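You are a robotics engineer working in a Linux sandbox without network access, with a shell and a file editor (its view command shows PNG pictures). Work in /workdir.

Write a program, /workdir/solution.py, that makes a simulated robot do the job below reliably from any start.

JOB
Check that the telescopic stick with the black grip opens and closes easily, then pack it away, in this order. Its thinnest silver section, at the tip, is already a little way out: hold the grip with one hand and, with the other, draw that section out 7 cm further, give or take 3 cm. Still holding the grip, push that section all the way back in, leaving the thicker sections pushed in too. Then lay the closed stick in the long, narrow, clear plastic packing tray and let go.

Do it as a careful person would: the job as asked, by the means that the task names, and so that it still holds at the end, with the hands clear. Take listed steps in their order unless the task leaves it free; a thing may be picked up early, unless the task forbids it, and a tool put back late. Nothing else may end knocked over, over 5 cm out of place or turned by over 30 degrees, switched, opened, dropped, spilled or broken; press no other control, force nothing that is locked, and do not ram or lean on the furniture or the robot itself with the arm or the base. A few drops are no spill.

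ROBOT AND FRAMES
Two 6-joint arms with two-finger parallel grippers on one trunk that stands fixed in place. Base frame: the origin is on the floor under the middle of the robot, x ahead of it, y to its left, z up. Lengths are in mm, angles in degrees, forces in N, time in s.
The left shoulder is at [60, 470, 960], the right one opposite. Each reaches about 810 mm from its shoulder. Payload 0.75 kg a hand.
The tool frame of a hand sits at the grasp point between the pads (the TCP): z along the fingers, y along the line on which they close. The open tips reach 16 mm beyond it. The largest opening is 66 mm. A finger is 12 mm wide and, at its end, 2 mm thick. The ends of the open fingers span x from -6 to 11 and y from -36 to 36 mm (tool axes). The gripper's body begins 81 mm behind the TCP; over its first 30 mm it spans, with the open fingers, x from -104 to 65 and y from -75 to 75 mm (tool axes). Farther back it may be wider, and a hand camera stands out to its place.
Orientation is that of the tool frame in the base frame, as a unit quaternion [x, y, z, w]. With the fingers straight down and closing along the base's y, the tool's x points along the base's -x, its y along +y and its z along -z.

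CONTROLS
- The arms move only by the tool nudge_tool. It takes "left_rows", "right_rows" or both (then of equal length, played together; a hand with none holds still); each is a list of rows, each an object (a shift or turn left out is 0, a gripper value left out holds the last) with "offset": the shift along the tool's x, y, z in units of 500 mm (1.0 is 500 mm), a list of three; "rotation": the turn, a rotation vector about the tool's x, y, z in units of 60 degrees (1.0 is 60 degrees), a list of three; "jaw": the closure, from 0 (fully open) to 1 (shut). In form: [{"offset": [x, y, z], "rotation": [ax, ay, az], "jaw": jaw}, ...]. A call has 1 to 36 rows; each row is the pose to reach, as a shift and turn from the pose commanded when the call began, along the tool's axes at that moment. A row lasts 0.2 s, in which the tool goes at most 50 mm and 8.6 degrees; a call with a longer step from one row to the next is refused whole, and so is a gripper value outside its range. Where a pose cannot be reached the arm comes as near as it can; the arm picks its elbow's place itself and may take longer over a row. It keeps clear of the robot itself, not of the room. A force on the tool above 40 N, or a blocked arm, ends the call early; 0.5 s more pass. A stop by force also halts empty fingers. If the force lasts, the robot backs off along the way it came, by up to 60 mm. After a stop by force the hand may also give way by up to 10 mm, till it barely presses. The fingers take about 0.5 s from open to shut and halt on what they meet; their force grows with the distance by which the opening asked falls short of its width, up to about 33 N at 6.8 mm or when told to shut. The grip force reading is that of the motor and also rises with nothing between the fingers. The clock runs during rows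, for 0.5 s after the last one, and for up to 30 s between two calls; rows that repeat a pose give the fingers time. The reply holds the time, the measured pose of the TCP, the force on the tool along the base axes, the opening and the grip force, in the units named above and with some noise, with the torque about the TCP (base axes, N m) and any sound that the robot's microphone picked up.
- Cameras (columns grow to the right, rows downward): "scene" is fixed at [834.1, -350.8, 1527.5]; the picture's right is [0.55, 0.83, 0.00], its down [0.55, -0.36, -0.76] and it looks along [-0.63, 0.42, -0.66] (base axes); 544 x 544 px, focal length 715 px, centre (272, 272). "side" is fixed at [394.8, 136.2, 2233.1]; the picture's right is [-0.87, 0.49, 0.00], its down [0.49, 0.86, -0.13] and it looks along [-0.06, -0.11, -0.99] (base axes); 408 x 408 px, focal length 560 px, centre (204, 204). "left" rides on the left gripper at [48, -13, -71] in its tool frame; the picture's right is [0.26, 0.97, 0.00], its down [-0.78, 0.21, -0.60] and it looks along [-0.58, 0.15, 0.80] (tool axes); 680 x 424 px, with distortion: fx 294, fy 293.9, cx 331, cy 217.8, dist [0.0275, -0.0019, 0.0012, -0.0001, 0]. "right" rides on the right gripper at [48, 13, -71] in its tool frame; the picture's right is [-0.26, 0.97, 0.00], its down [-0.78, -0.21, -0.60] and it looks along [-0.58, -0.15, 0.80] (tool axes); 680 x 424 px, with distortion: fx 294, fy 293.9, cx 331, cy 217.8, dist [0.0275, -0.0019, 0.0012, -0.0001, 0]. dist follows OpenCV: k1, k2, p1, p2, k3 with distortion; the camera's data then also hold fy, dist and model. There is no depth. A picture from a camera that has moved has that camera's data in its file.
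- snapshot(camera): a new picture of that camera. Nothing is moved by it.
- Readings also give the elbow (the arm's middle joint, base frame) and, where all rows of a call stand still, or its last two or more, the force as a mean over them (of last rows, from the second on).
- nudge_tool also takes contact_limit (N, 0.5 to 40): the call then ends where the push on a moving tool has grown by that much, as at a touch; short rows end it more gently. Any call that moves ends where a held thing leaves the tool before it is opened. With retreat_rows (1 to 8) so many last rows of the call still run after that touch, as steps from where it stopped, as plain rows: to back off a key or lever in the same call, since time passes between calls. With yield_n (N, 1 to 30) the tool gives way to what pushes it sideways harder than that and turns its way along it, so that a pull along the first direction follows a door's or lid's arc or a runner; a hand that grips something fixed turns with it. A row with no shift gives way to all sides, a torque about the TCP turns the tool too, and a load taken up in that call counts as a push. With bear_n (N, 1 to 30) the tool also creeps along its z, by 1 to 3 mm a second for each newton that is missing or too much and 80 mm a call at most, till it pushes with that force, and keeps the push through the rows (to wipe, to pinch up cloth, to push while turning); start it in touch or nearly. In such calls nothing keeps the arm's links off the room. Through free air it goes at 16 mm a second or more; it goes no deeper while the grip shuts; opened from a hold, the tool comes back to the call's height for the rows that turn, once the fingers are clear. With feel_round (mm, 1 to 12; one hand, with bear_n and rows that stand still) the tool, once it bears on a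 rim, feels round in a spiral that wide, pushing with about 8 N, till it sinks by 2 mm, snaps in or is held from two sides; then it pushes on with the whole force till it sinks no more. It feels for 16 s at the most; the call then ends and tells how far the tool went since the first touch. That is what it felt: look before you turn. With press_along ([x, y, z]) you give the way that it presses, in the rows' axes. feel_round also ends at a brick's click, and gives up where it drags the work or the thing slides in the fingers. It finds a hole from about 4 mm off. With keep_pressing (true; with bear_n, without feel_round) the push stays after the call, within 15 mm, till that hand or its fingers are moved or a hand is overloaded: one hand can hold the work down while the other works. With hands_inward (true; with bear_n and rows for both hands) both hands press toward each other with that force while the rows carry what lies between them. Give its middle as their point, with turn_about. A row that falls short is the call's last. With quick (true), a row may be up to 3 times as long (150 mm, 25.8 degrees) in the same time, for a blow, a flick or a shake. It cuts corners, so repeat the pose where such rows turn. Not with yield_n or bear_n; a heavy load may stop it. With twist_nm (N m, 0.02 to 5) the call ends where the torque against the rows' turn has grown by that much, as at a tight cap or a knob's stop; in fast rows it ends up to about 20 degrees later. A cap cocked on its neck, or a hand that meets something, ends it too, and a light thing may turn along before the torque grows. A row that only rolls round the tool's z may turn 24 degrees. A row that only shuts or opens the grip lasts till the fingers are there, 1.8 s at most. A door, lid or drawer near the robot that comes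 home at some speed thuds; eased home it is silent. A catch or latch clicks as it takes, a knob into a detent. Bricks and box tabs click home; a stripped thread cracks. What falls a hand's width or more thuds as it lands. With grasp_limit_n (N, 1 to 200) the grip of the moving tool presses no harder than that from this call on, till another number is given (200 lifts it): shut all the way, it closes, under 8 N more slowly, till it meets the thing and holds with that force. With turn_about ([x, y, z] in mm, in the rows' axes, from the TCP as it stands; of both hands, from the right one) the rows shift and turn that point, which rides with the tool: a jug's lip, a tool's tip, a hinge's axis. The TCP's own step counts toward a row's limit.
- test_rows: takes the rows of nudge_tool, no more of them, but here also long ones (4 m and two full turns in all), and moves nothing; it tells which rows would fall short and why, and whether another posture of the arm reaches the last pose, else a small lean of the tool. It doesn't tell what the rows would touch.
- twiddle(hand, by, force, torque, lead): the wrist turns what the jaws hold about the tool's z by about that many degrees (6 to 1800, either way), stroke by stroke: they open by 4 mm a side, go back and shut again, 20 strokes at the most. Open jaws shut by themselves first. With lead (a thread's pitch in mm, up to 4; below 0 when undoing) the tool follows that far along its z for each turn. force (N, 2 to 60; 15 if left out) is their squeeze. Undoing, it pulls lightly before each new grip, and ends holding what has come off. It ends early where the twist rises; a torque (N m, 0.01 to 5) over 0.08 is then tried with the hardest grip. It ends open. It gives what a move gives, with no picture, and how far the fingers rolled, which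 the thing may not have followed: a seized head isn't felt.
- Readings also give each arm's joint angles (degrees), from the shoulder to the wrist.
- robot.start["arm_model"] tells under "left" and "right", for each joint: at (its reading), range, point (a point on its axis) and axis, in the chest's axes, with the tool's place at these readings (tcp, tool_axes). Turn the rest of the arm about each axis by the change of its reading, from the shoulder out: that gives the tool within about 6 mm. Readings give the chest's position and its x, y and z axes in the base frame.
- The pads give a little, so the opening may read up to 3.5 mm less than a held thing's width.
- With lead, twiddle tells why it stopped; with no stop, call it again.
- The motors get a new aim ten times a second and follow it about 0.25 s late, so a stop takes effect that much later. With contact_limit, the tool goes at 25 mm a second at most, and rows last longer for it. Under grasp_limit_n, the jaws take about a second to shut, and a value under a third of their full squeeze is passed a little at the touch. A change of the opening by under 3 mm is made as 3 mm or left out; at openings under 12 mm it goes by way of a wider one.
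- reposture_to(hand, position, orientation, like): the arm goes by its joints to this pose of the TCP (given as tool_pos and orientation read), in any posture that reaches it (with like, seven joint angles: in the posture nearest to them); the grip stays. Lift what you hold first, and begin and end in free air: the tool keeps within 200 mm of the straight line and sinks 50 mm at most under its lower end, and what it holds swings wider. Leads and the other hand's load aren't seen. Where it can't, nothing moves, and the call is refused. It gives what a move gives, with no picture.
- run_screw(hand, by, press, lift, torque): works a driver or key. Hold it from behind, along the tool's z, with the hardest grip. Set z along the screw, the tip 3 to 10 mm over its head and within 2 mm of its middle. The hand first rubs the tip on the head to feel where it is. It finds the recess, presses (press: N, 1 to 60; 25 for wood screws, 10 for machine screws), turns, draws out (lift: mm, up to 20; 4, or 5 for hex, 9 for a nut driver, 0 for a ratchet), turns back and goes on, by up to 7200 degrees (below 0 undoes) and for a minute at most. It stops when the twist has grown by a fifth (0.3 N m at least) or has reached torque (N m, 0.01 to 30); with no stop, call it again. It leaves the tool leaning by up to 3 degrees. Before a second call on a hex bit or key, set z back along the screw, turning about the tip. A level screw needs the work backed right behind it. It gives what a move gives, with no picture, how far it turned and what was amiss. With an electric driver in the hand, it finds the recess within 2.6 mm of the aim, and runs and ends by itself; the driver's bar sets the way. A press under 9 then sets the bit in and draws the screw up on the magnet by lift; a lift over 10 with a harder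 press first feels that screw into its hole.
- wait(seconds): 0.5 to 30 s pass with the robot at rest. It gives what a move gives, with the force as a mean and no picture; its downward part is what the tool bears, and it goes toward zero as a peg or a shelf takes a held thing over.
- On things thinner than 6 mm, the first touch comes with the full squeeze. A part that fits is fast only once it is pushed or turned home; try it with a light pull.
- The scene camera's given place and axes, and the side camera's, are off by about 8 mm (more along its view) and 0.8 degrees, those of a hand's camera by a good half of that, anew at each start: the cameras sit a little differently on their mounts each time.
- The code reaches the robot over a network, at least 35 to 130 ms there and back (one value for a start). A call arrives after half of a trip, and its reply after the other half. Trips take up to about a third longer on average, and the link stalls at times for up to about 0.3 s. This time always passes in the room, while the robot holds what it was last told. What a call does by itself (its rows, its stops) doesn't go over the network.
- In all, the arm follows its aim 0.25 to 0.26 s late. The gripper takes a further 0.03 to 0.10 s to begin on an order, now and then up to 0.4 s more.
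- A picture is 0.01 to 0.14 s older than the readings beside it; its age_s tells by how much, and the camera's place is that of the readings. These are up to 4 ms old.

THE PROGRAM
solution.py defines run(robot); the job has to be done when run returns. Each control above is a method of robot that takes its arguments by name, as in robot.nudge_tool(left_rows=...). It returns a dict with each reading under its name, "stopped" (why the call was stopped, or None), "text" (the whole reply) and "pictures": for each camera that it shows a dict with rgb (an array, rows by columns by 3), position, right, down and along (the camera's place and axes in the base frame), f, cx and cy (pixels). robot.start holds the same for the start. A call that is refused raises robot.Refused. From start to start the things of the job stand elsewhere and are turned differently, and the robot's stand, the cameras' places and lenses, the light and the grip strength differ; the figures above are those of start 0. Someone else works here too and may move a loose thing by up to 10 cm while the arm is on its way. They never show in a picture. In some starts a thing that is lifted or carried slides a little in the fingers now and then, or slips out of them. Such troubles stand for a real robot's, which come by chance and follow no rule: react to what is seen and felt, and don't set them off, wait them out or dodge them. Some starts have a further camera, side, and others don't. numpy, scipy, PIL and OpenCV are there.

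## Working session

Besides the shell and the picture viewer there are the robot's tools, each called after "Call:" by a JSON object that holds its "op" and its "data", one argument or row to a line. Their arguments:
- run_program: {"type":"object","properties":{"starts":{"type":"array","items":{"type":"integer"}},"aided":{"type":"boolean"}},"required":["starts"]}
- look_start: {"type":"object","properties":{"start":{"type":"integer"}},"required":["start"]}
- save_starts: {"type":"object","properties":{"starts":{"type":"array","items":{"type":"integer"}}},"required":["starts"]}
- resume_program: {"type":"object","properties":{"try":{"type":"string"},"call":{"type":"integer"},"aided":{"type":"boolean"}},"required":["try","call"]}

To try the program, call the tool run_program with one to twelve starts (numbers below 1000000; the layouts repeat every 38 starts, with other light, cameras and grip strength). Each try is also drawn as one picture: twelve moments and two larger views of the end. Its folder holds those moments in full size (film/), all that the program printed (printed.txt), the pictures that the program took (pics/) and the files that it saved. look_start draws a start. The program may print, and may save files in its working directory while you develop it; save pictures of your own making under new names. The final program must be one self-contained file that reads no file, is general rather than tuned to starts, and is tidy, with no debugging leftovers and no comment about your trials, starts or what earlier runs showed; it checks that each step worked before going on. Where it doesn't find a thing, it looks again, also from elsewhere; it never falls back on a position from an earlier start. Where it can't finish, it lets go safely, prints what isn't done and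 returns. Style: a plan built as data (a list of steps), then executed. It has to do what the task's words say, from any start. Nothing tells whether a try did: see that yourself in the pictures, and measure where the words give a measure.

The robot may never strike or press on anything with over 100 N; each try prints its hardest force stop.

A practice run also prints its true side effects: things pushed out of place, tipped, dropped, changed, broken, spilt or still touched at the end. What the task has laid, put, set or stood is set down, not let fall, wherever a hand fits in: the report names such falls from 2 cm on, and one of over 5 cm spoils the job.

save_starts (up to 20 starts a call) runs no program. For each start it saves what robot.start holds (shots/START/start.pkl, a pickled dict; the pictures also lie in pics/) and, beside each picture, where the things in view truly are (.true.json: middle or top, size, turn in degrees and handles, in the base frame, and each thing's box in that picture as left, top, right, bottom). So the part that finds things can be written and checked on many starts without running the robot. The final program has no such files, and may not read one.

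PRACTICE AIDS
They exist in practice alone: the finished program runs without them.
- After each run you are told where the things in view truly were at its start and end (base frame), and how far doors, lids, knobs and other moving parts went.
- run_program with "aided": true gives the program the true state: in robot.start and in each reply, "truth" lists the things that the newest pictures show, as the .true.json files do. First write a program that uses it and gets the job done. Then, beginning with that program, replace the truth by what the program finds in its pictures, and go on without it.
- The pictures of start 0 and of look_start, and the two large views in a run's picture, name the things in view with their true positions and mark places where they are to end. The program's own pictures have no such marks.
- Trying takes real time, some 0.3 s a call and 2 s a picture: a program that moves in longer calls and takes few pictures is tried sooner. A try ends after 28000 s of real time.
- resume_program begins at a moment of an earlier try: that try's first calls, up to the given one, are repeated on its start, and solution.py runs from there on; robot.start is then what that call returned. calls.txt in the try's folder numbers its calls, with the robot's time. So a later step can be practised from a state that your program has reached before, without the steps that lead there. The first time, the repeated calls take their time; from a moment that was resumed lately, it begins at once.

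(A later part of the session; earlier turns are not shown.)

View /tmp/m_scene_0.png

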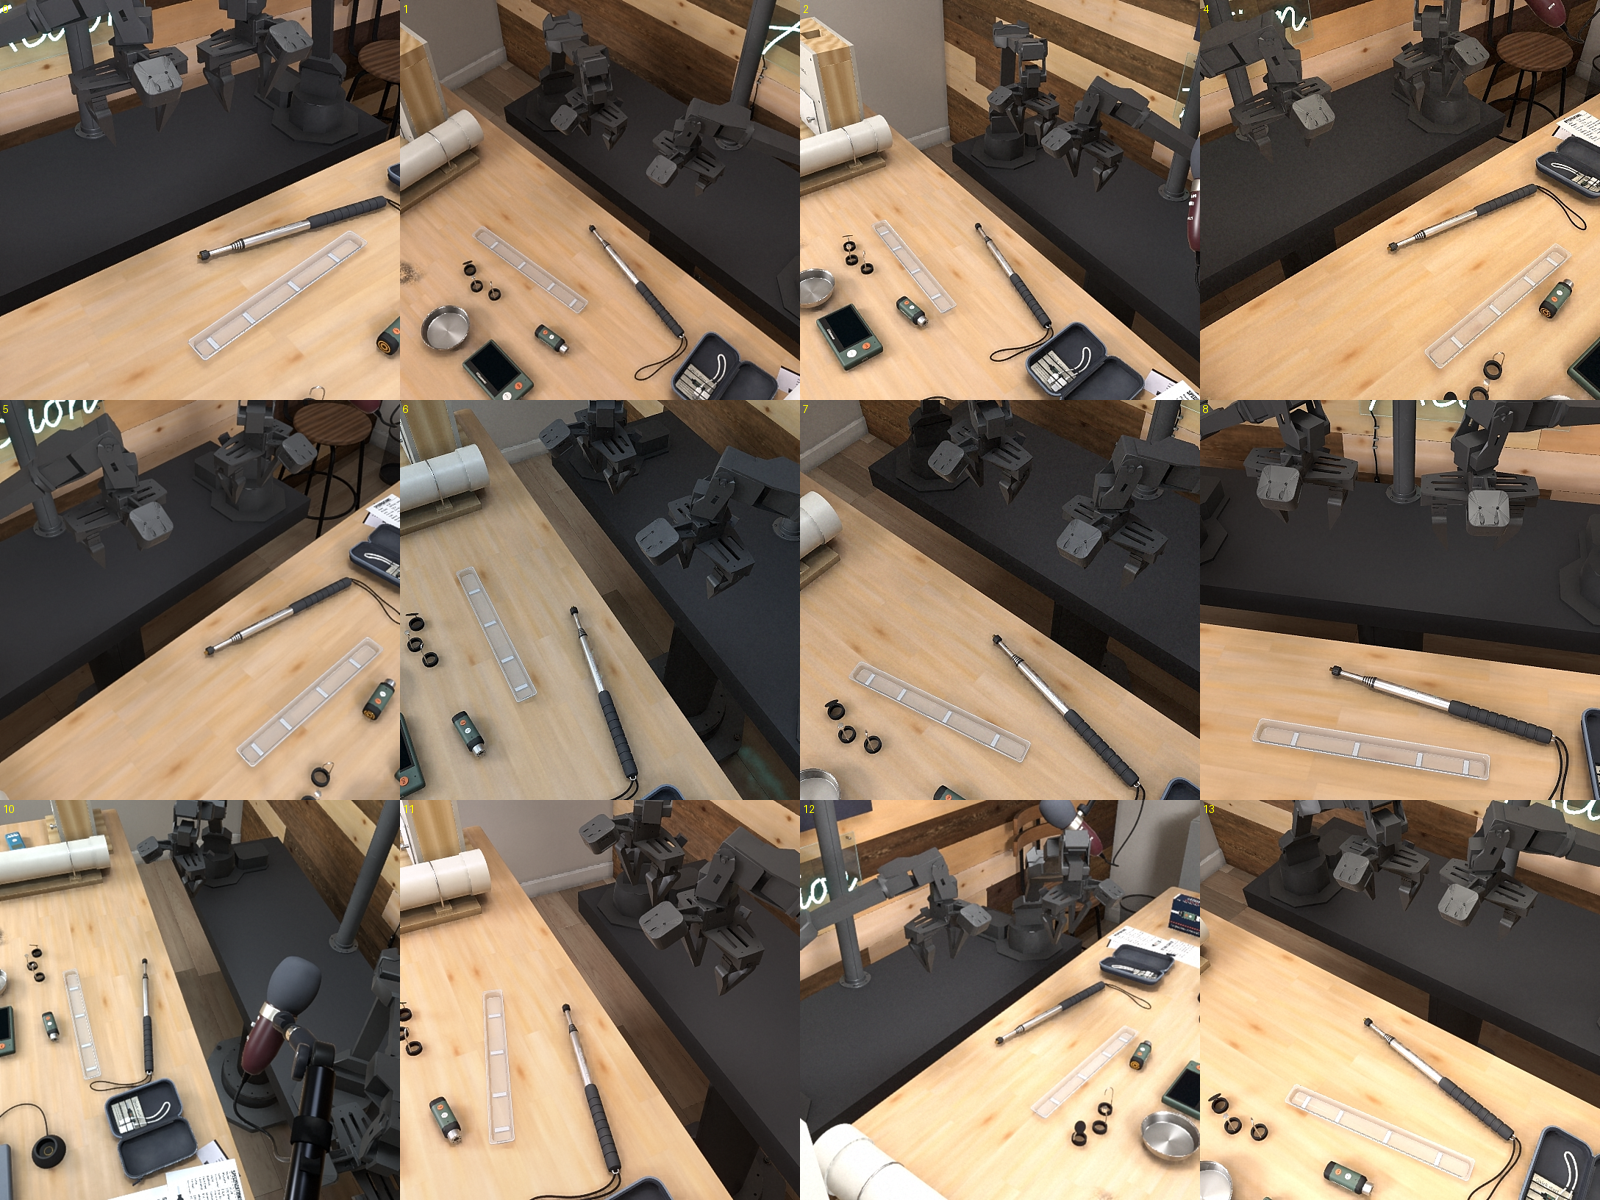

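View /tmp/m_scene_1.png

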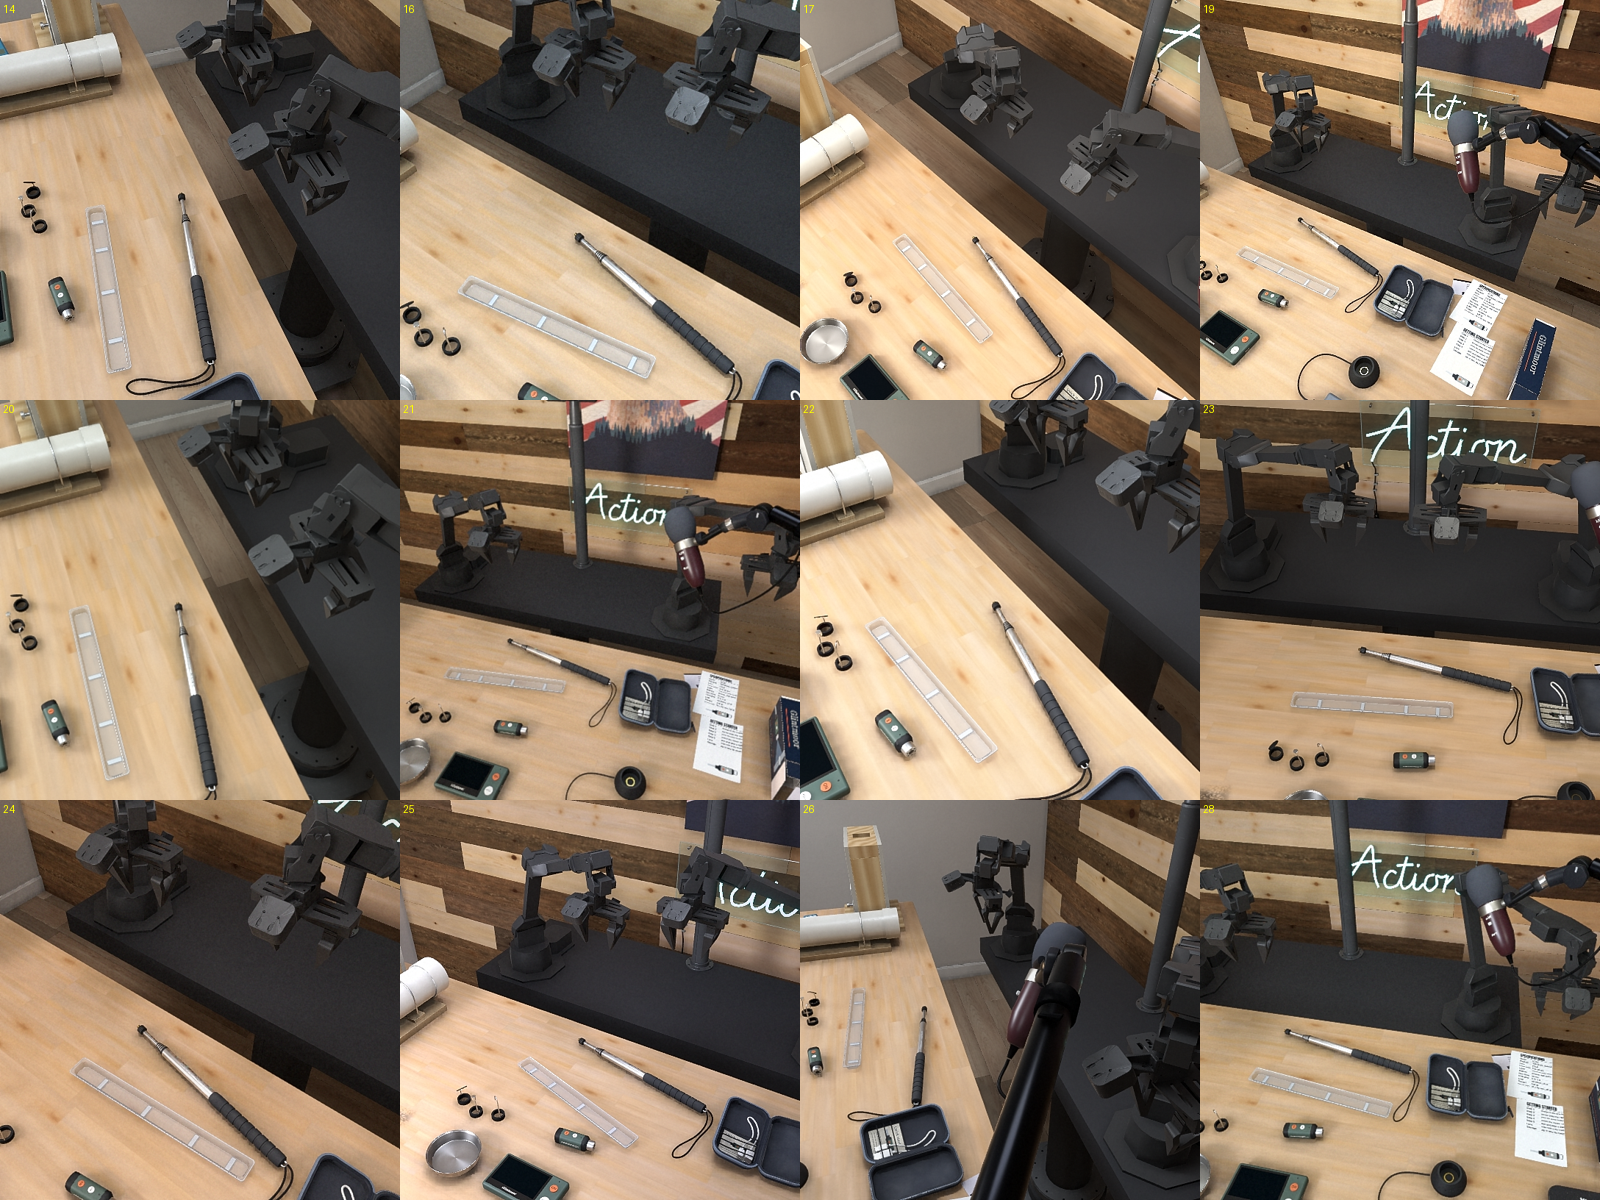

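View /tmp/m_scene_2.png

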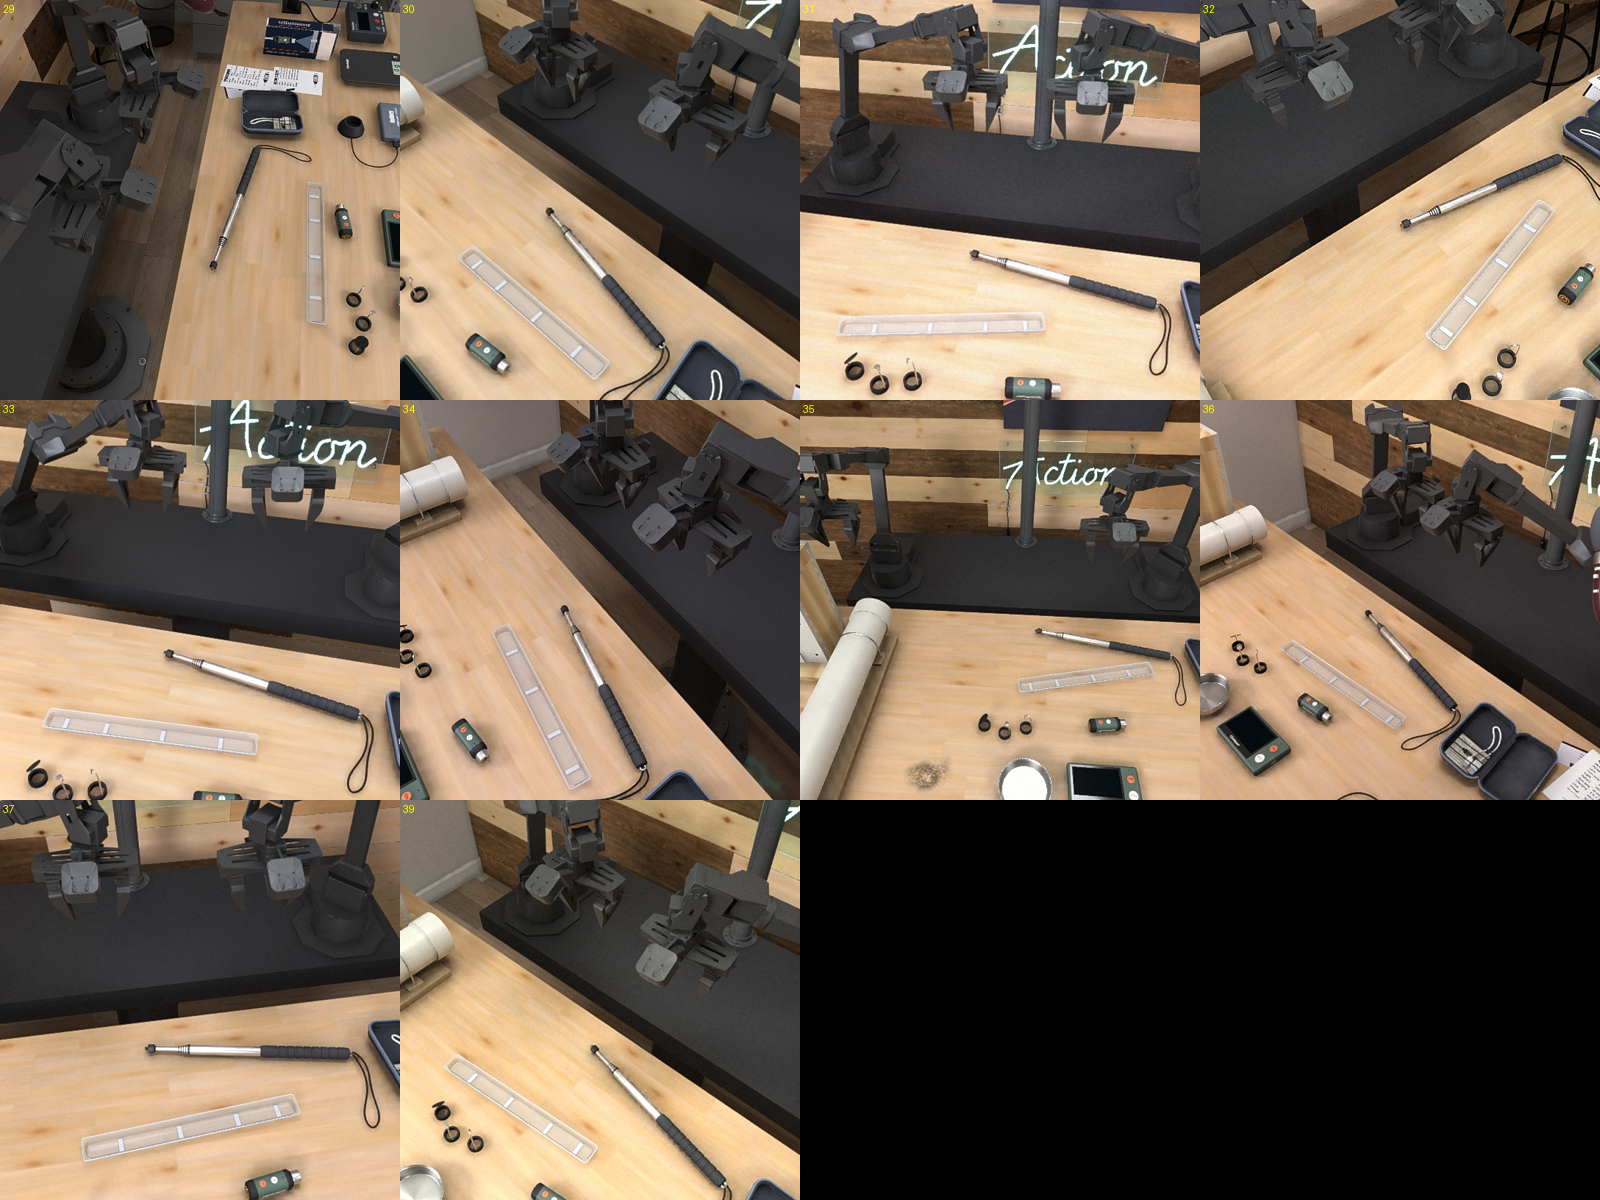

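View /tmp/m_side_0.png

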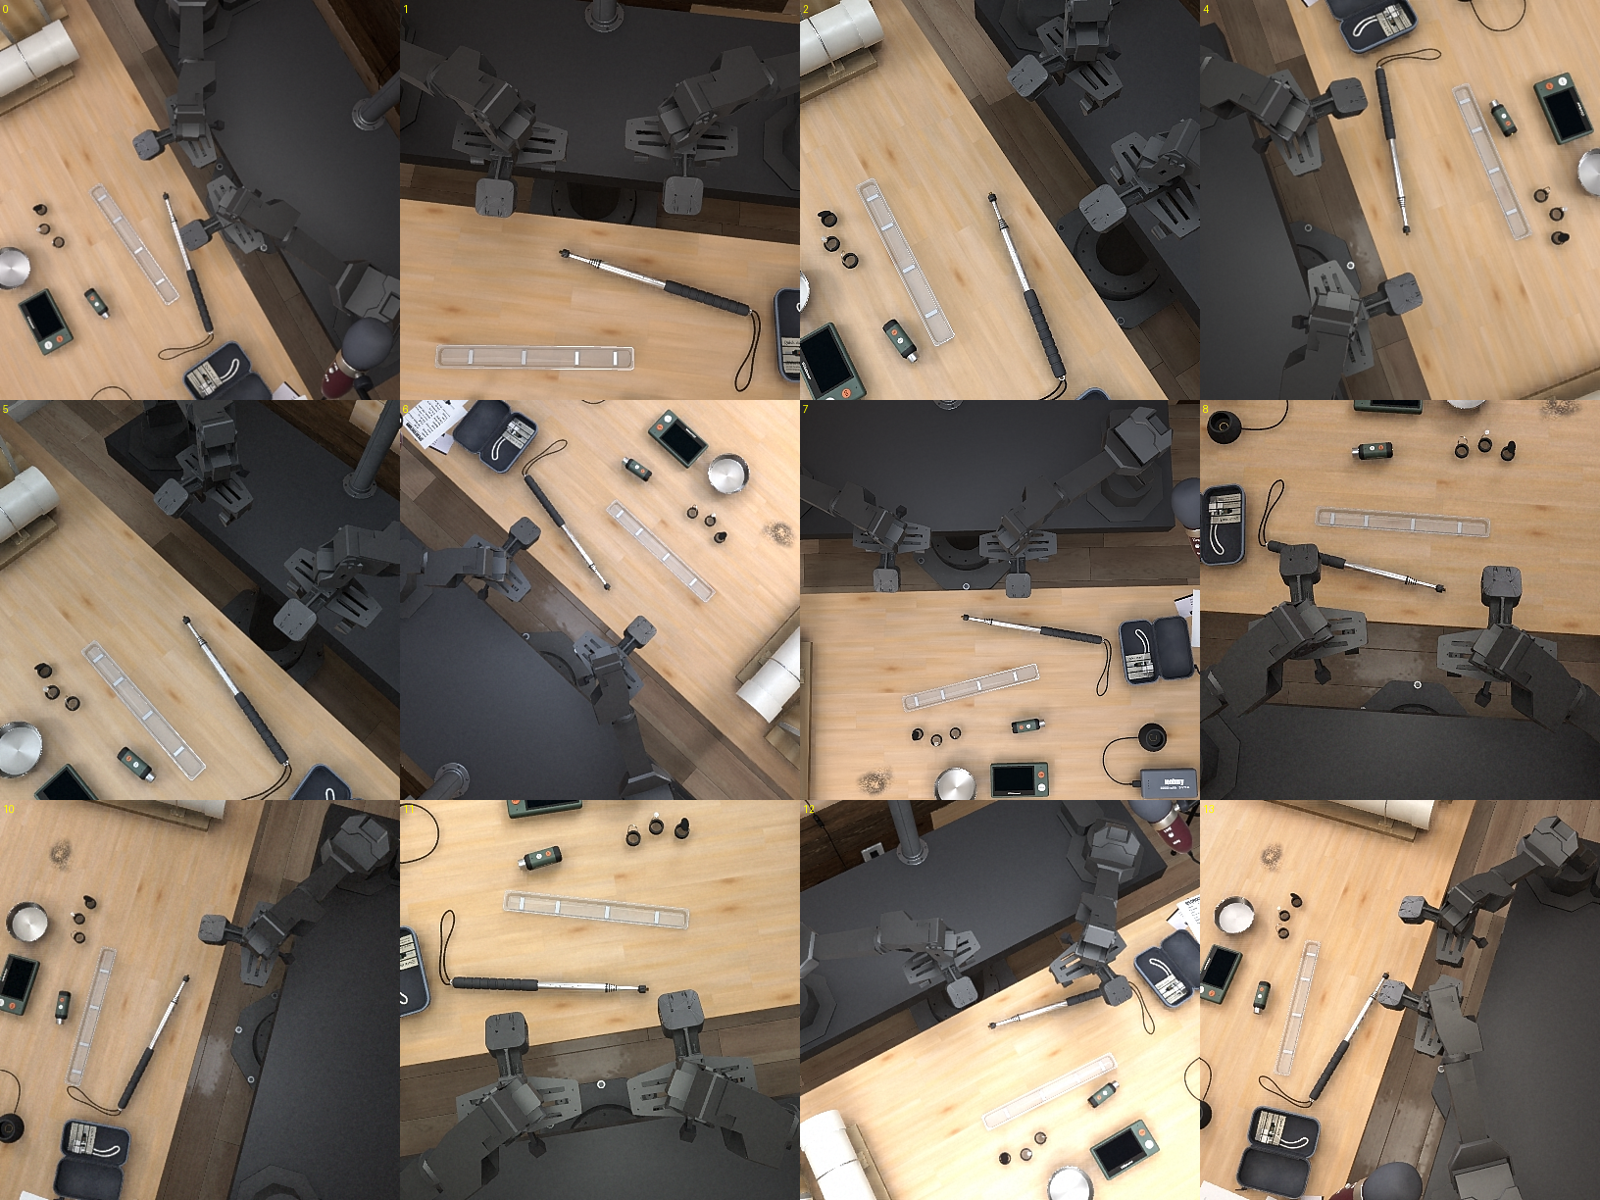

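```bash
cd /workdir && cat > dump2.py <<'E'
import pickle,json,glob,os,numpy as np
names={}
for s in sorted(int(d) for d in os.listdir('shots')):
    st=pickle.load(open(f'shots/{s}/start.pkl','rb'))
    T={}
    for f in glob.glob(f'shots/{s}/pics/*.true.json'):
        for t in json.load(open(f))['things']: T[t['name']]=t
    a=np.array(T['telescopic stick']['centre']); a[2]=0
    for n,t in T.items():
        names.setdefault(n,[]).append((s,(np.array(t['centre'])-a).tolist(),t.get('size'),t.get('foot_top_z')))
    m=T.get('microphone'); f=T.get('foam windscreen')
    print(s,a[:2],'mic',m and m['centre'],'foam',f and f['centre'],'L',st['left_tool_pos'],st['left_joint angles'],st['left_orientation'])
for n,v in names.items():
    P=np.array([x[1] for x in v]); print(n,len(v),P.min(0),P.max(0),v[0][2],v[0][3])
E
python3 dump2.py
python3 - <<'E'
from PIL import Image
im=Image.new('RGB',(1632,1088))
for i,s in enumerate((10,19,21,26,28,12)):
    im.paste(Image.open(f'/workdir/shots/{s}/pics/000_scene.png'),((i%3)*544,(i//3)*544))
im.save('/tmp/a.png')
E
```

```text
0 [406. 138.] mic [236.0, 412.0, 1254.0] foam [198.0, 382.0, 1300.0] L [275.4, 83.8, 1130.7] [60.8, 21.8, 0.0, 45.8, 0.2, 113.0, 60.4] [0.003, 1.0, 0.005, -0.003]
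1 [406. 188.] mic None foam None L [248.9, 149.1, 1131.5] [59.5, 4.9, 0.0, 70.2, 0.1, 105.6, 59.4] [0.0, 1.0, 0.005, -0.003]
2 [456.  88.] mic [286.0, 362.0, 1254.0] foam [248.0, 332.0, 1300.0] L [275.6, 85.0, 1130.9] [60.7, 21.6, 0.0, 46.1, 0.1, 112.9, 60.5] [0.002, 1.0, 0.004, -0.003]
4 [456. 188.] mic [286.0, 462.0, 1254.0] foam None L [303.6, 182.0, 1131.5] [49.7, 5.8, 0.0, 69.0, 0.2, 105.8, 49.6] [0.001, 1.0, 0.002, -0.004]
5 [456. 188.] mic [286.0, 462.0, 1254.0] foam None L [298.0, 191.0, 1131.4] [49.4, 3.6, 0.0, 71.8, 0.1, 105.1, 49.3] [0.001, 1.0, 0.003, -0.004]
6 [456. 238.] mic [286.0, 512.0, 1254.0] foam None L [283.1, 214.0, 1131.5] [48.9, -1.9, 0.0, 78.5, 0.0, 104.0, 48.9] [0.0, 1.0, 0.005, -0.003]
7 [456. 238.] mic [286.0, 512.0, 1254.0] foam [248.0, 482.0, 1300.0] L [306.3, 178.8, 1130.6] [49.8, 6.8, 0.0, 67.8, 0.0, 106.1, 49.7] [0.0, 1.0, 0.005, -0.004]
8 [456. 189.] mic None foam None L [303.2, 182.9, 1131.3] [49.7, 5.7, 0.0, 69.2, 0.2, 105.8, 49.9] [-0.003, 1.0, 0.003, -0.004]
10 [456. 188.] mic [286.0, 462.0, 1254.0] foam [248.0, 432.0, 1300.0] L [232.3, 677.6, 1124.1] [-50.3, -15.1, 0.0, 93.8, 0.0, 102.4, -50.1] [-0.003, 1.0, -0.008, -0.006]
11 [456.  89.] mic None foam None L [272.5, 95.7, 1130.6] [60.5, 18.6, 0.0, 51.0, -0.1, 111.2, 60.2] [0.002, 1.0, 0.006, -0.003]
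12 [406. 138.] mic None foam None L [396.0, 131.5, 1129.5] [45.2, 38.5, 0.0, 16.7, 0.2, 125.5, 45.2] [0.0, 1.0, 0.004, -0.004]
13 [456. 189.] mic [285.0, 462.0, 1254.0] foam [248.0, 432.0, 1300.0] L [260.5, 128.1, 1131.4] [59.6, 10.0, 0.0, 63.3, 0.1, 107.2, 59.6] [-0.001, 1.0, 0.004, -0.003]
14 [456. 188.] mic None foam None L [295.0, 196.7, 1131.5] [49.2, 2.3, 0.0, 73.5, 0.2, 104.8, 49.1] [0.001, 1.0, 0.003, -0.004]
16 [456. 188.] mic None foam None L [261.4, 126.8, 1131.1] [59.7, 10.5, 0.0, 62.7, -0.1, 107.4, 59.6] [0.0, 1.0, 0.005, -0.002]
17 [506. 238.] mic [336.0, 512.0, 1254.0] foam None L [279.5, 218.2, 1131.7] [48.9, -3.0, 0.0, 79.8, 0.1, 103.8, 48.8] [0.0, 1.0, 0.003, -0.003]
19 [456. 138.] mic [286.0, 412.0, 1254.0] foam [248.0, 382.0, 1300.0] L [253.1, 650.9, 1130.3] [-43.0, -16.4, 0.0, 93.8, -0.2, 102.8, -43.0] [-0.001, 1.0, 0.0, -0.003]
20 [456. 138.] mic None foam None L [260.5, 127.0, 1131.1] [59.6, 10.3, 0.0, 63.0, 0.2, 107.4, 59.5] [0.001, 1.0, 0.004, -0.004]
21 [456. 188.] mic [286.0, 462.0, 1254.0] foam [248.0, 432.0, 1300.0] L [236.8, 668.4, 1131.5] [-48.3, -16.3, 0.0, 93.5, 0.1, 102.8, -48.0] [-0.003, 1.0, 0.0, 0.001]
22 [506. 238.] mic None foam None L [288.7, 205.9, 1131.0] [49.1, 0.1, 0.0, 76.2, 0.0, 104.3, 49.0] [0.001, 1.0, 0.004, -0.003]
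23 [456. 139.] mic [285.0, 412.0, 1254.0] foam [248.0, 382.0, 1300.0] L [269.3, 110.1, 1131.1] [59.9, 14.8, 0.0, 56.5, -0.1, 109.3, 59.9] [-0.001, 1.0, 0.005, -0.002]
24 [456.  88.] mic None foam None L [276.2, 91.0, 1130.5] [60.3, 20.2, 0.0, 48.4, -0.1, 112.1, 60.6] [-0.003, 1.0, 0.006, -0.002]
25 [456. 138.] mic None foam None L [260.2, 129.1, 1159.5] [59.6, 12.2, 0.0, 54.5, -0.1, 113.9, 59.6] [0.0, 1.0, 0.004, -0.002]
26 [506. 188.] mic [336.0, 462.0, 1254.0] foam [298.0, 432.0, 1300.0] L [242.0, 663.3, 1150.5] [-46.6, -15.5, 0.0, 89.0, -0.2, 106.2, -47.0] [0.003, 1.0, 0.004, 0.001]
28 [356. 188.] mic [186.0, 461.0, 1254.0] foam None L [227.3, 640.9, 1037.1] [-45.7, -22.2, 0.0, 116.7, 0.0, 86.0, -45.7] [-0.001, 1.0, -0.003, -0.002]
29 [506. 188.] mic [336.0, 462.0, 1254.0] foam [298.0, 432.0, 1300.0] L [307.4, 176.9, 1130.8] [49.8, 7.3, 0.0, 67.1, 0.0, 106.3, 49.7] [0.001, 1.0, 0.004, -0.004]
30 [456.  88.] mic None foam None L [276.7, 89.7, 1130.1] [60.4, 20.6, 0.0, 47.9, -0.1, 112.3, 60.3] [0.0, 1.0, 0.007, -0.003]
31 [456. 138.] mic None foam None L [265.1, 119.4, 1131.0] [59.7, 12.3, 0.0, 60.2, -0.1, 108.2, 59.7] [0.0, 1.0, 0.005, -0.002]
32 [456. 138.] mic None foam None L [265.5, 116.9, 1130.9] [59.7, 13.0, 0.0, 59.3, 0.2, 108.5, 59.7] [0.001, 1.0, 0.004, -0.004]
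33 [506. 238.] mic None foam None L [288.9, 205.4, 1132.0] [49.2, 0.1, 0.0, 76.1, 0.0, 104.3, 49.0] [0.001, 1.0, 0.004, -0.002]
34 [456. 138.] mic None foam None L [269.7, 107.1, 1130.8] [59.9, 15.6, 0.0, 55.5, 0.3, 109.7, 59.8] [0.001, 1.0, 0.004, -0.004]
35 [406. 238.] mic None foam None L [290.2, 204.1, 1131.0] [49.1, 0.6, 0.0, 75.6, 0.0, 104.5, 49.1] [0.0, 1.0, 0.005, -0.004]
36 [456.  89.] mic [285.0, 362.0, 1254.0] foam [248.0, 332.0, 1300.0] L [283.0, 59.5, 1130.0] [61.5, 31.4, 0.0, 29.8, -0.1, 119.6, 61.2] [0.002, 1.0, 0.006, -0.002]
37 [456. 189.] mic None foam None L [296.5, 193.9, 1131.8] [49.4, 2.9, 0.0, 72.6, 0.1, 105.0, 49.3] [0.0, 1.0, 0.003, -0.003]
39 [406. 189.] mic None foam None L [271.4, 102.5, 1130.8] [60.0, 16.8, 0.0, 53.7, 0.1, 110.2, 60.0] [0.0, 1.0, 0.005, -0.004]
telescopic stick 34 [  0.   0. 940.] [  0.   0. 940.] [20.0, 20.0, 272.0] [930.0, 950.0]
stick tip section 34 [-14. -76. 940.] [-14. -75. 940.] None None
clear packing tray 34 [  78. -229.  937.] [170. -51. 937.] [330.0, 36.0, 15.0] [930.0, 944.0]
stick fourth section 14 [ -4. -21. 940.] [ -4. -20. 940.] None None
stick third section 14 [ -3. -17. 940.] [ -3. -16. 940.] None None
stick second section 15 [ -2. -13. 940.] [ -2. -12. 940.] None None
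stick first section 16 [ -2.  -9. 940.] [ -2.  -8. 940.] None None
foam windscreen 11 [-208.  243. 1300.] [-208.  244. 1300.] [74.0, 70.0, 82.0] [1236.0, 1363.0]
microphone 16 [-171.  273. 1254.] [-170.  274. 1254.] None None
wrist cord 29 [ 90. 142. 932.] [ 90. 142. 932.] None None
zip case lid 30 [ 56. 217. 945.] [ 56. 217. 945.] None None
lid pocket cord 28 [ 60. 219. 950.] [102. 223. 950.] None None
white charging lead 28 [ 39. 236. 940.] [ 39. 237. 940.] None None
camera light button 9 [224. -50. 956.] [224. -49. 956.] None None
camera power button 7 [226. -67. 956.] [226. -66. 956.] None None
quick start card 26 [ 90. 221. 943.] [ 90. 222. 943.] [64.0, 56.0, 1.0] [935.0, 950.0]
mirror tip 4 [ 239. -314.  952.] [ 239. -313.  952.] [27.0, 26.0, 44.0] [930.0, 974.0]
hook tip 1 [ 239. -223.  960.] [ 239. -223.  960.] [27.0, 26.0, 59.0] [930.0, 989.0]
small white plug 17 [ 97. 232. 944.] [ 98. 233. 944.] [6.0, 11.0, 15.0] [940.0, 948.0]
microphone mute switch 2 [-137.  265. 1250.] [-137.  266. 1250.] None None
big white plug 13 [ 93. 247. 941.] [ 93. 247. 941.] [8.0, 15.0, 20.0] [936.0, 946.0]
inspection camera 5 [224. -50. 943.] [224. -49. 943.] [26.0, 26.0, 78.0] [930.0, 956.0]
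zip case 14 [ 48. 304. 940.] [ 48. 304. 940.] [83.0, 148.0, 19.0] [930.0, 949.0]
microphone lead 5 [-101.  427. 1211.] [ -92.  429. 1211.] None None
microphone bracket 5 [-155.  353. 1335.] [-155.  353. 1335.] None None
boom lock knob 4 [-130.  403. 1367.] [-130.  403. 1367.] None None
warranty card 8 [-59. 367. 930.] [-59. 367. 930.] [88.0, 50.0, 0.0] [930.0, 930.0]
specification leaflet 5 [-20. 411. 931.] [-20. 411. 931.] None None
camera box 5 [ 93. 552. 976.] [ 93. 552. 976.] [156.0, 44.0, 93.0] [930.0, 1023.0]
upper boom arm 4 [   3.  653. 1347.] [   3.  653. 1347.] None None
case zip 5 [ 98. 358. 948.] [ 98. 358. 948.] None None
user guide leaflet 4 [121. 423. 931.] [121. 423. 931.] None None
practice wall 1 [  54. -848. 1080.] [  54. -848. 1080.] [270.0, 200.0, 300.0] [930.0, 1230.0]
practice wall hatch 1 [ 114. -846. 1014.] [ 114. -846. 1014.] None None
```

View /tmp/a.png

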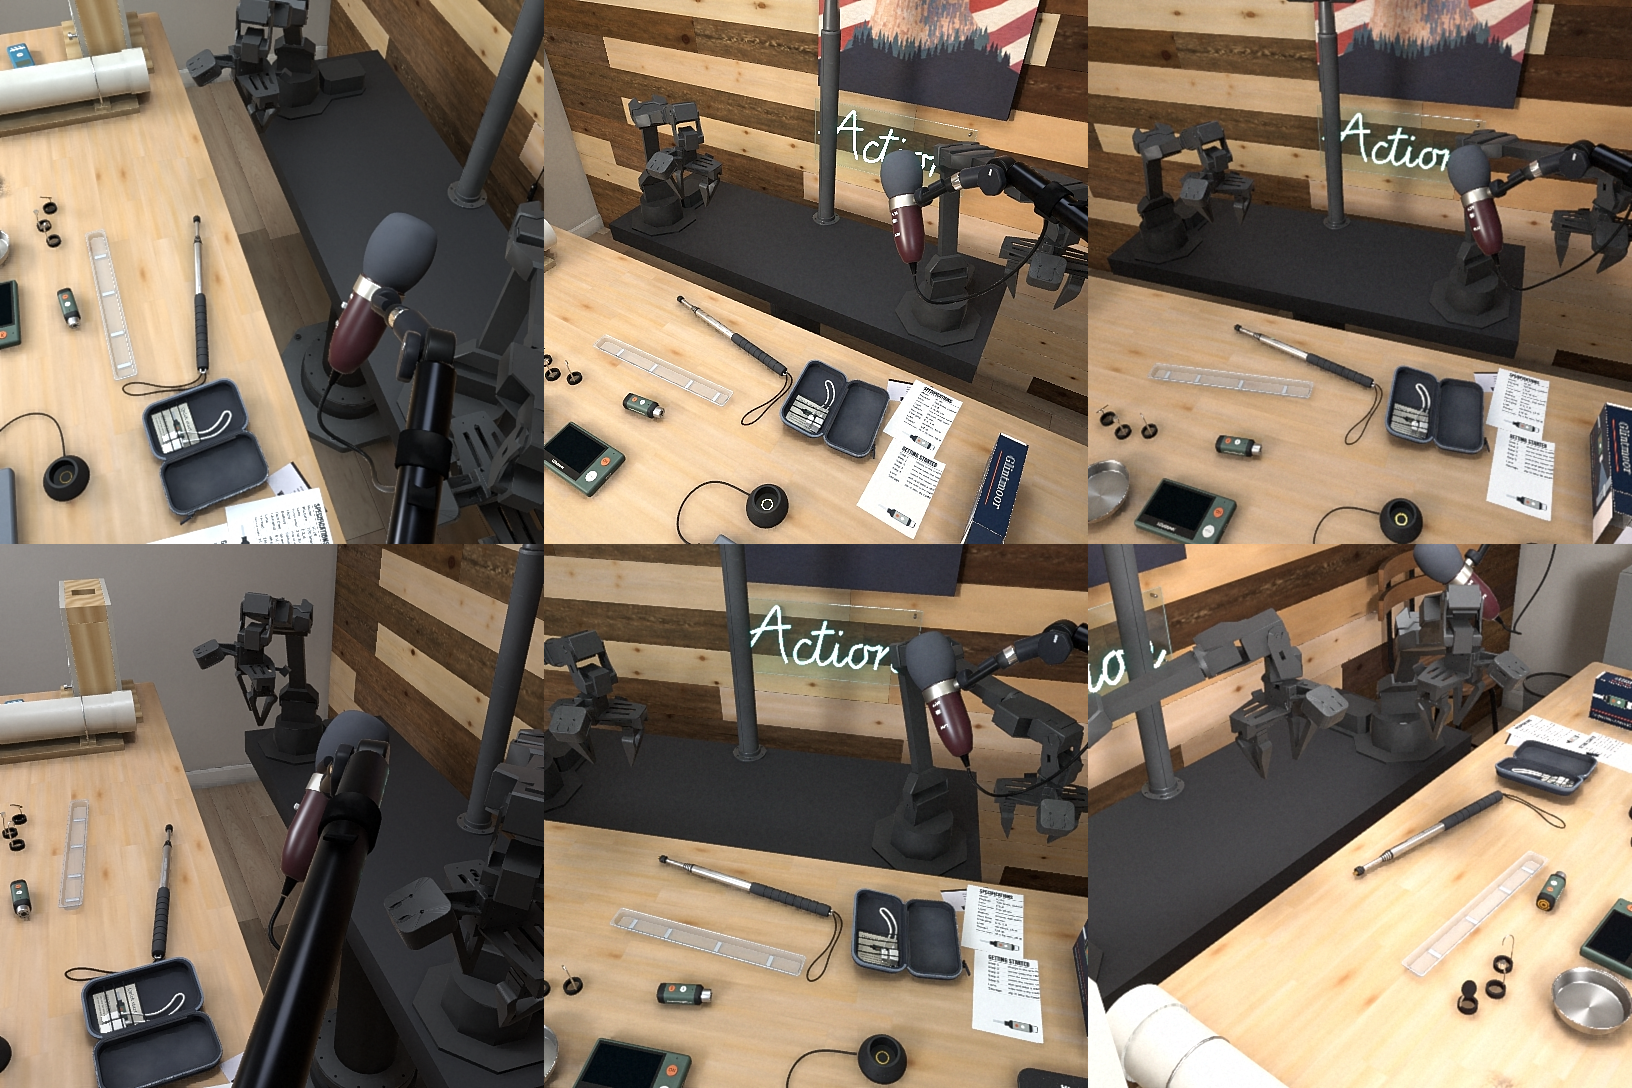

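```bash
cd /workdir && python3 - <<'E'
from PIL import Image
im=Image.new('RGB',(1360,1248))
a=Image.open('shots/8/pics/000_scene.png').crop((50,340,544,544)).resize((1360,562),Image.LANCZOS)
im.paste(a,(0,0))
im.paste(Image.open('shots/8/pics/000_left.png'),(0,570))
im.paste(Image.open('shots/8/pics/000_right.png'),(680,570))
im.crop((0,0,1360,1000)).save('/tmp/a.png')
E
cat shots/8/pics/000_left.true.json | python3 -c "
import json,sys
for t in json.load(sys.stdin)['things']: print(t['name'],t['centre'],t.get('box'))"
```

```text
telescopic stick [456.0, 189.0, 940.0] [231, 182, 388, 273]
stick tip section [442.0, 113.0, 940.0] [74, 103, 148, 142]
clear packing tray [542.0, 72.0, 937.0] [199, 237, 308, 289]
stick fourth section [452.0, 168.0, 940.0] None
stick third section [453.0, 172.0, 940.0] None
stick second section [454.0, 176.0, 940.0] None
stick first section [454.0, 180.0, 940.0] None
wrist cord [546.0, 331.0, 932.0] [333, 265, 395, 317]
zip case lid [512.0, 406.0, 945.0] [383, 262, 456, 340]
lid pocket cord [516.0, 407.0, 950.0] [410, 302, 450, 309]
white charging lead [495.0, 425.0, 940.0] [422, 275, 452, 314]
lid pocket cord [532.0, 409.0, 950.0] [405, 309, 443, 315]
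lid pocket cord [545.0, 410.0, 950.0] [401, 314, 438, 320]
quick start card [546.0, 410.0, 943.0] [394, 301, 442, 324]
lid pocket cord [558.0, 411.0, 950.0] [397, 319, 434, 325]
small white plug [553.0, 421.0, 944.0] [412, 312, 425, 324]
```

View /tmp/a.png

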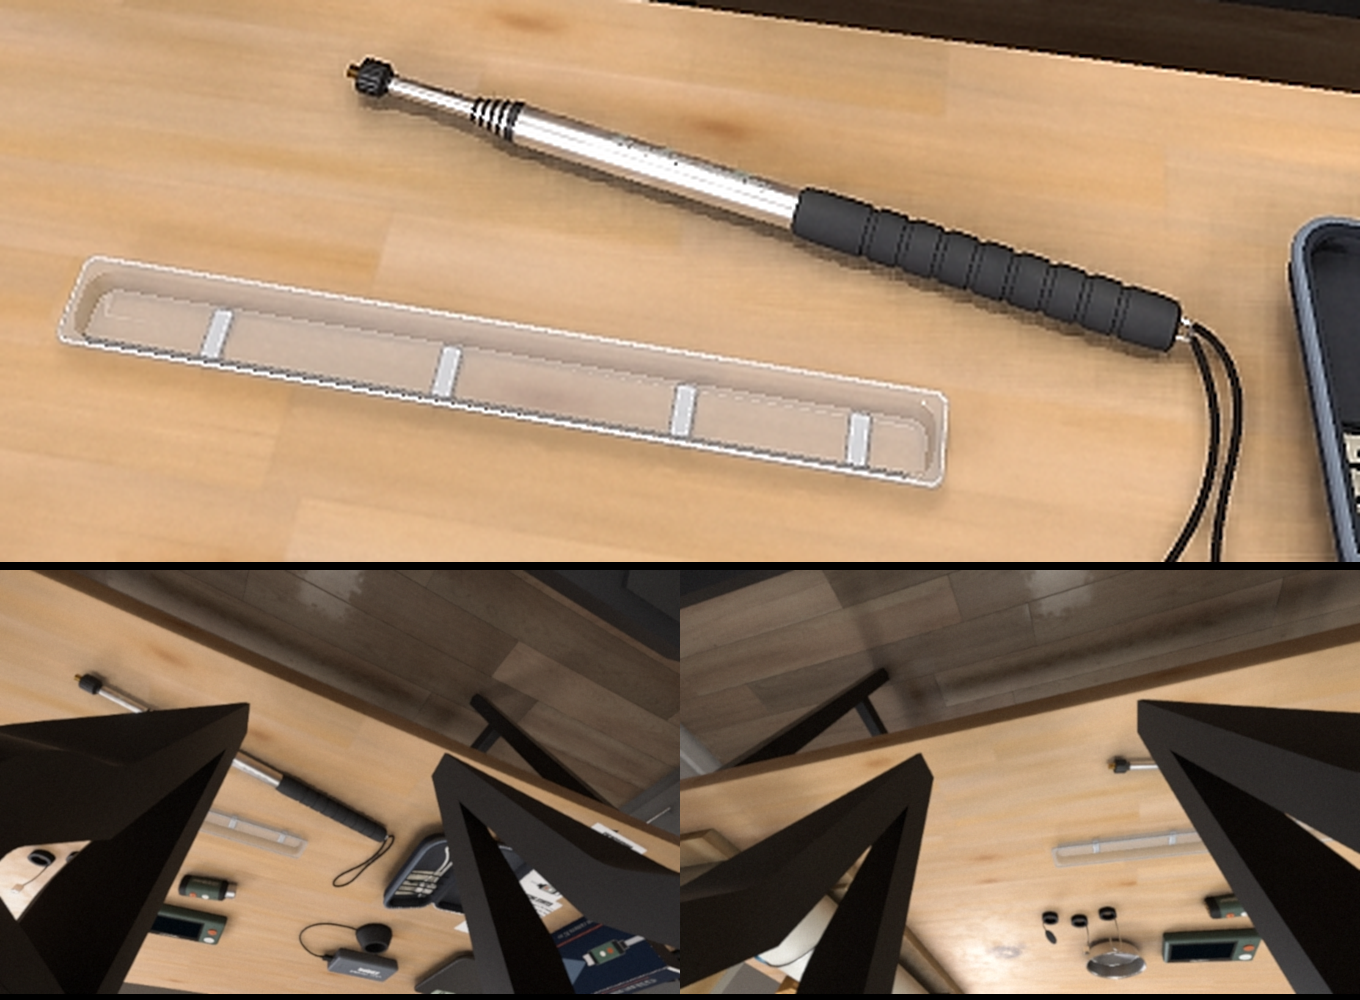

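```bash
mkdir -p /workdir/dev && cd /workdir && cat > dev/lib0.py <<'E'
import numpy as np, pickle
from scipy.spatial.transform import Rotation as Rot, Slerp
np.set_printoptions(precision=1,suppress=True,linewidth=200)
def unit(v): v=np.asarray(v,float); return v/np.linalg.norm(v)
def hand_rot(look_yaw, pitch=0., roll=0.):
    """fingers down; tool -x points along look_yaw; pitch>0 leans the fingers toward look_yaw"""
    R=Rot.from_euler('z',look_yaw,degrees=True).as_matrix()@np.diag([-1.,1,-1])
    return R@Rot.from_euler('y',-pitch,degrees=True).as_matrix()@Rot.from_euler('x',roll,degrees=True).as_matrix()
class Rig:
    def __init__(s,robot):
        s.r=robot; s.last=robot.start; s.log=[('start',robot.start)]
        s.cmd={h:s.meas(h) for h in('left','right')}
    def meas(s,h): return np.array(s.last[h+'_tool_pos'],float),Rot.from_quat(s.last[h+'_orientation']).as_matrix()
    def note(s,tag,rep):
        s.last=rep; s.log.append((tag,rep))
        out=f"{tag} t={rep['time_s']} stop={rep['stopped']} pics={list(rep.get('pictures',{}))}"
        for h in('left','right'):
            if h+'_tool_pos' not in rep: continue
            p,R=s.meas(h); c,C=s.cmd[h]
            out+=f"\n   {h[0]} p={p} e={p-c} er={np.degrees(Rot.from_matrix(R@C.T).as_rotvec())} F={np.array(rep[h+'_ft_force'])} w={rep[h+'_gripper_width']} g={rep[h+'_grasp_force']} q={np.array(rep[h+'_joint angles'])[[0,1,3,4,5,6]]}"
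        print(out)
    def move(s,tag,step=40.,turn=7.,hold=0,jaw=None,kw={},**tg):
        n=1
        for h,(p,R) in tg.items():
            c,C=s.cmd[h]
            n=max(n,int(np.ceil(np.linalg.norm(p-c)/step)),int(np.ceil(np.degrees(Rot.from_matrix(C.T@R).magnitude())/turn)))
        a={}
        for h,(p,R) in tg.items():
            c,C=s.cmd[h]; d=C.T@(p-c)/500; w=np.degrees(Rot.from_matrix(C.T@R).as_rotvec())/60
            rows=[dict(offset=(d*min(1,k/n)).tolist(),rotation=(w*min(1,k/n)).tolist()) for k in range(1,n+hold+1)]
            if jaw and h in jaw:
                for r in rows: r['jaw']=jaw[h]
            a[h+'_rows']=rows
        rep=s.r.nudge_tool(**a,**kw)
        for h in tg: s.cmd[h]=(np.array(tg[h][0],float),tg[h][1])
        s.note(tag,rep); return rep
    def snap(s,*cams):
        for c in cams:
            rep=s.r.snapshot(camera=c); s.log.append(('snap '+c,rep))
    def save(s): pickle.dump(s.log,open('log.pkl','wb'))
def truth(rep,name):
    t=rep['truth']
    for x in (t if isinstance(t,list) else t['things']):
        if x['name']==name: return x
E
cat > dev/e1.py <<'E'
def run(robot):
    g=Rig(robot)
    try:
        st=truth(robot.start,'telescopic stick'); S=np.array(st['centre']); tip=np.array(truth(robot.start,'stick tip section')['handles'][0])
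        u=unit(tip-S); yaw=np.degrees(np.arctan2(u[1],u[0])); Z=np.array([0,0,1.])
        G=S-u*40
        rep=g.move('over',left=(G+Z*110,hand_rot(yaw)),right=(tip+u*60+Z*110,hand_rot(yaw+180,20)))
        print(rep['text']); print(list(rep))
        g.snap('left','right','scene')
        print(g.log[-1][1]['text'],list(g.log[-1][1]))
        g.move('low',left=(G+Z*50,hand_rot(yaw)),right=(tip+Z*50,hand_rot(yaw+180,30)))
        g.snap('left','right','scene')
        rep=g.move('touch',left=(G-Z*5,hand_rot(yaw)),step=5,kw=dict(contact_limit=6))
        print(rep['text'])
        g.snap('left','scene')
        g.move('still',left=g.cmd['left'],hold=2)
        c=g.cmd['left']
        g.move('up 10',left=(c[0]+Z*10,c[1]),hold=2)
        g.move('shut',left=g.cmd['left'],hold=2,jaw=dict(left=1))
        g.snap('left','right','scene')
        c=g.cmd['left']
        g.move('up 30',left=(c[0]+Z*30,c[1]),hold=2)
        g.snap('left','right','scene')
    finally: g.save()
E
cat dev/lib0.py dev/e1.py > solution.py
```

```text
(no output)
```

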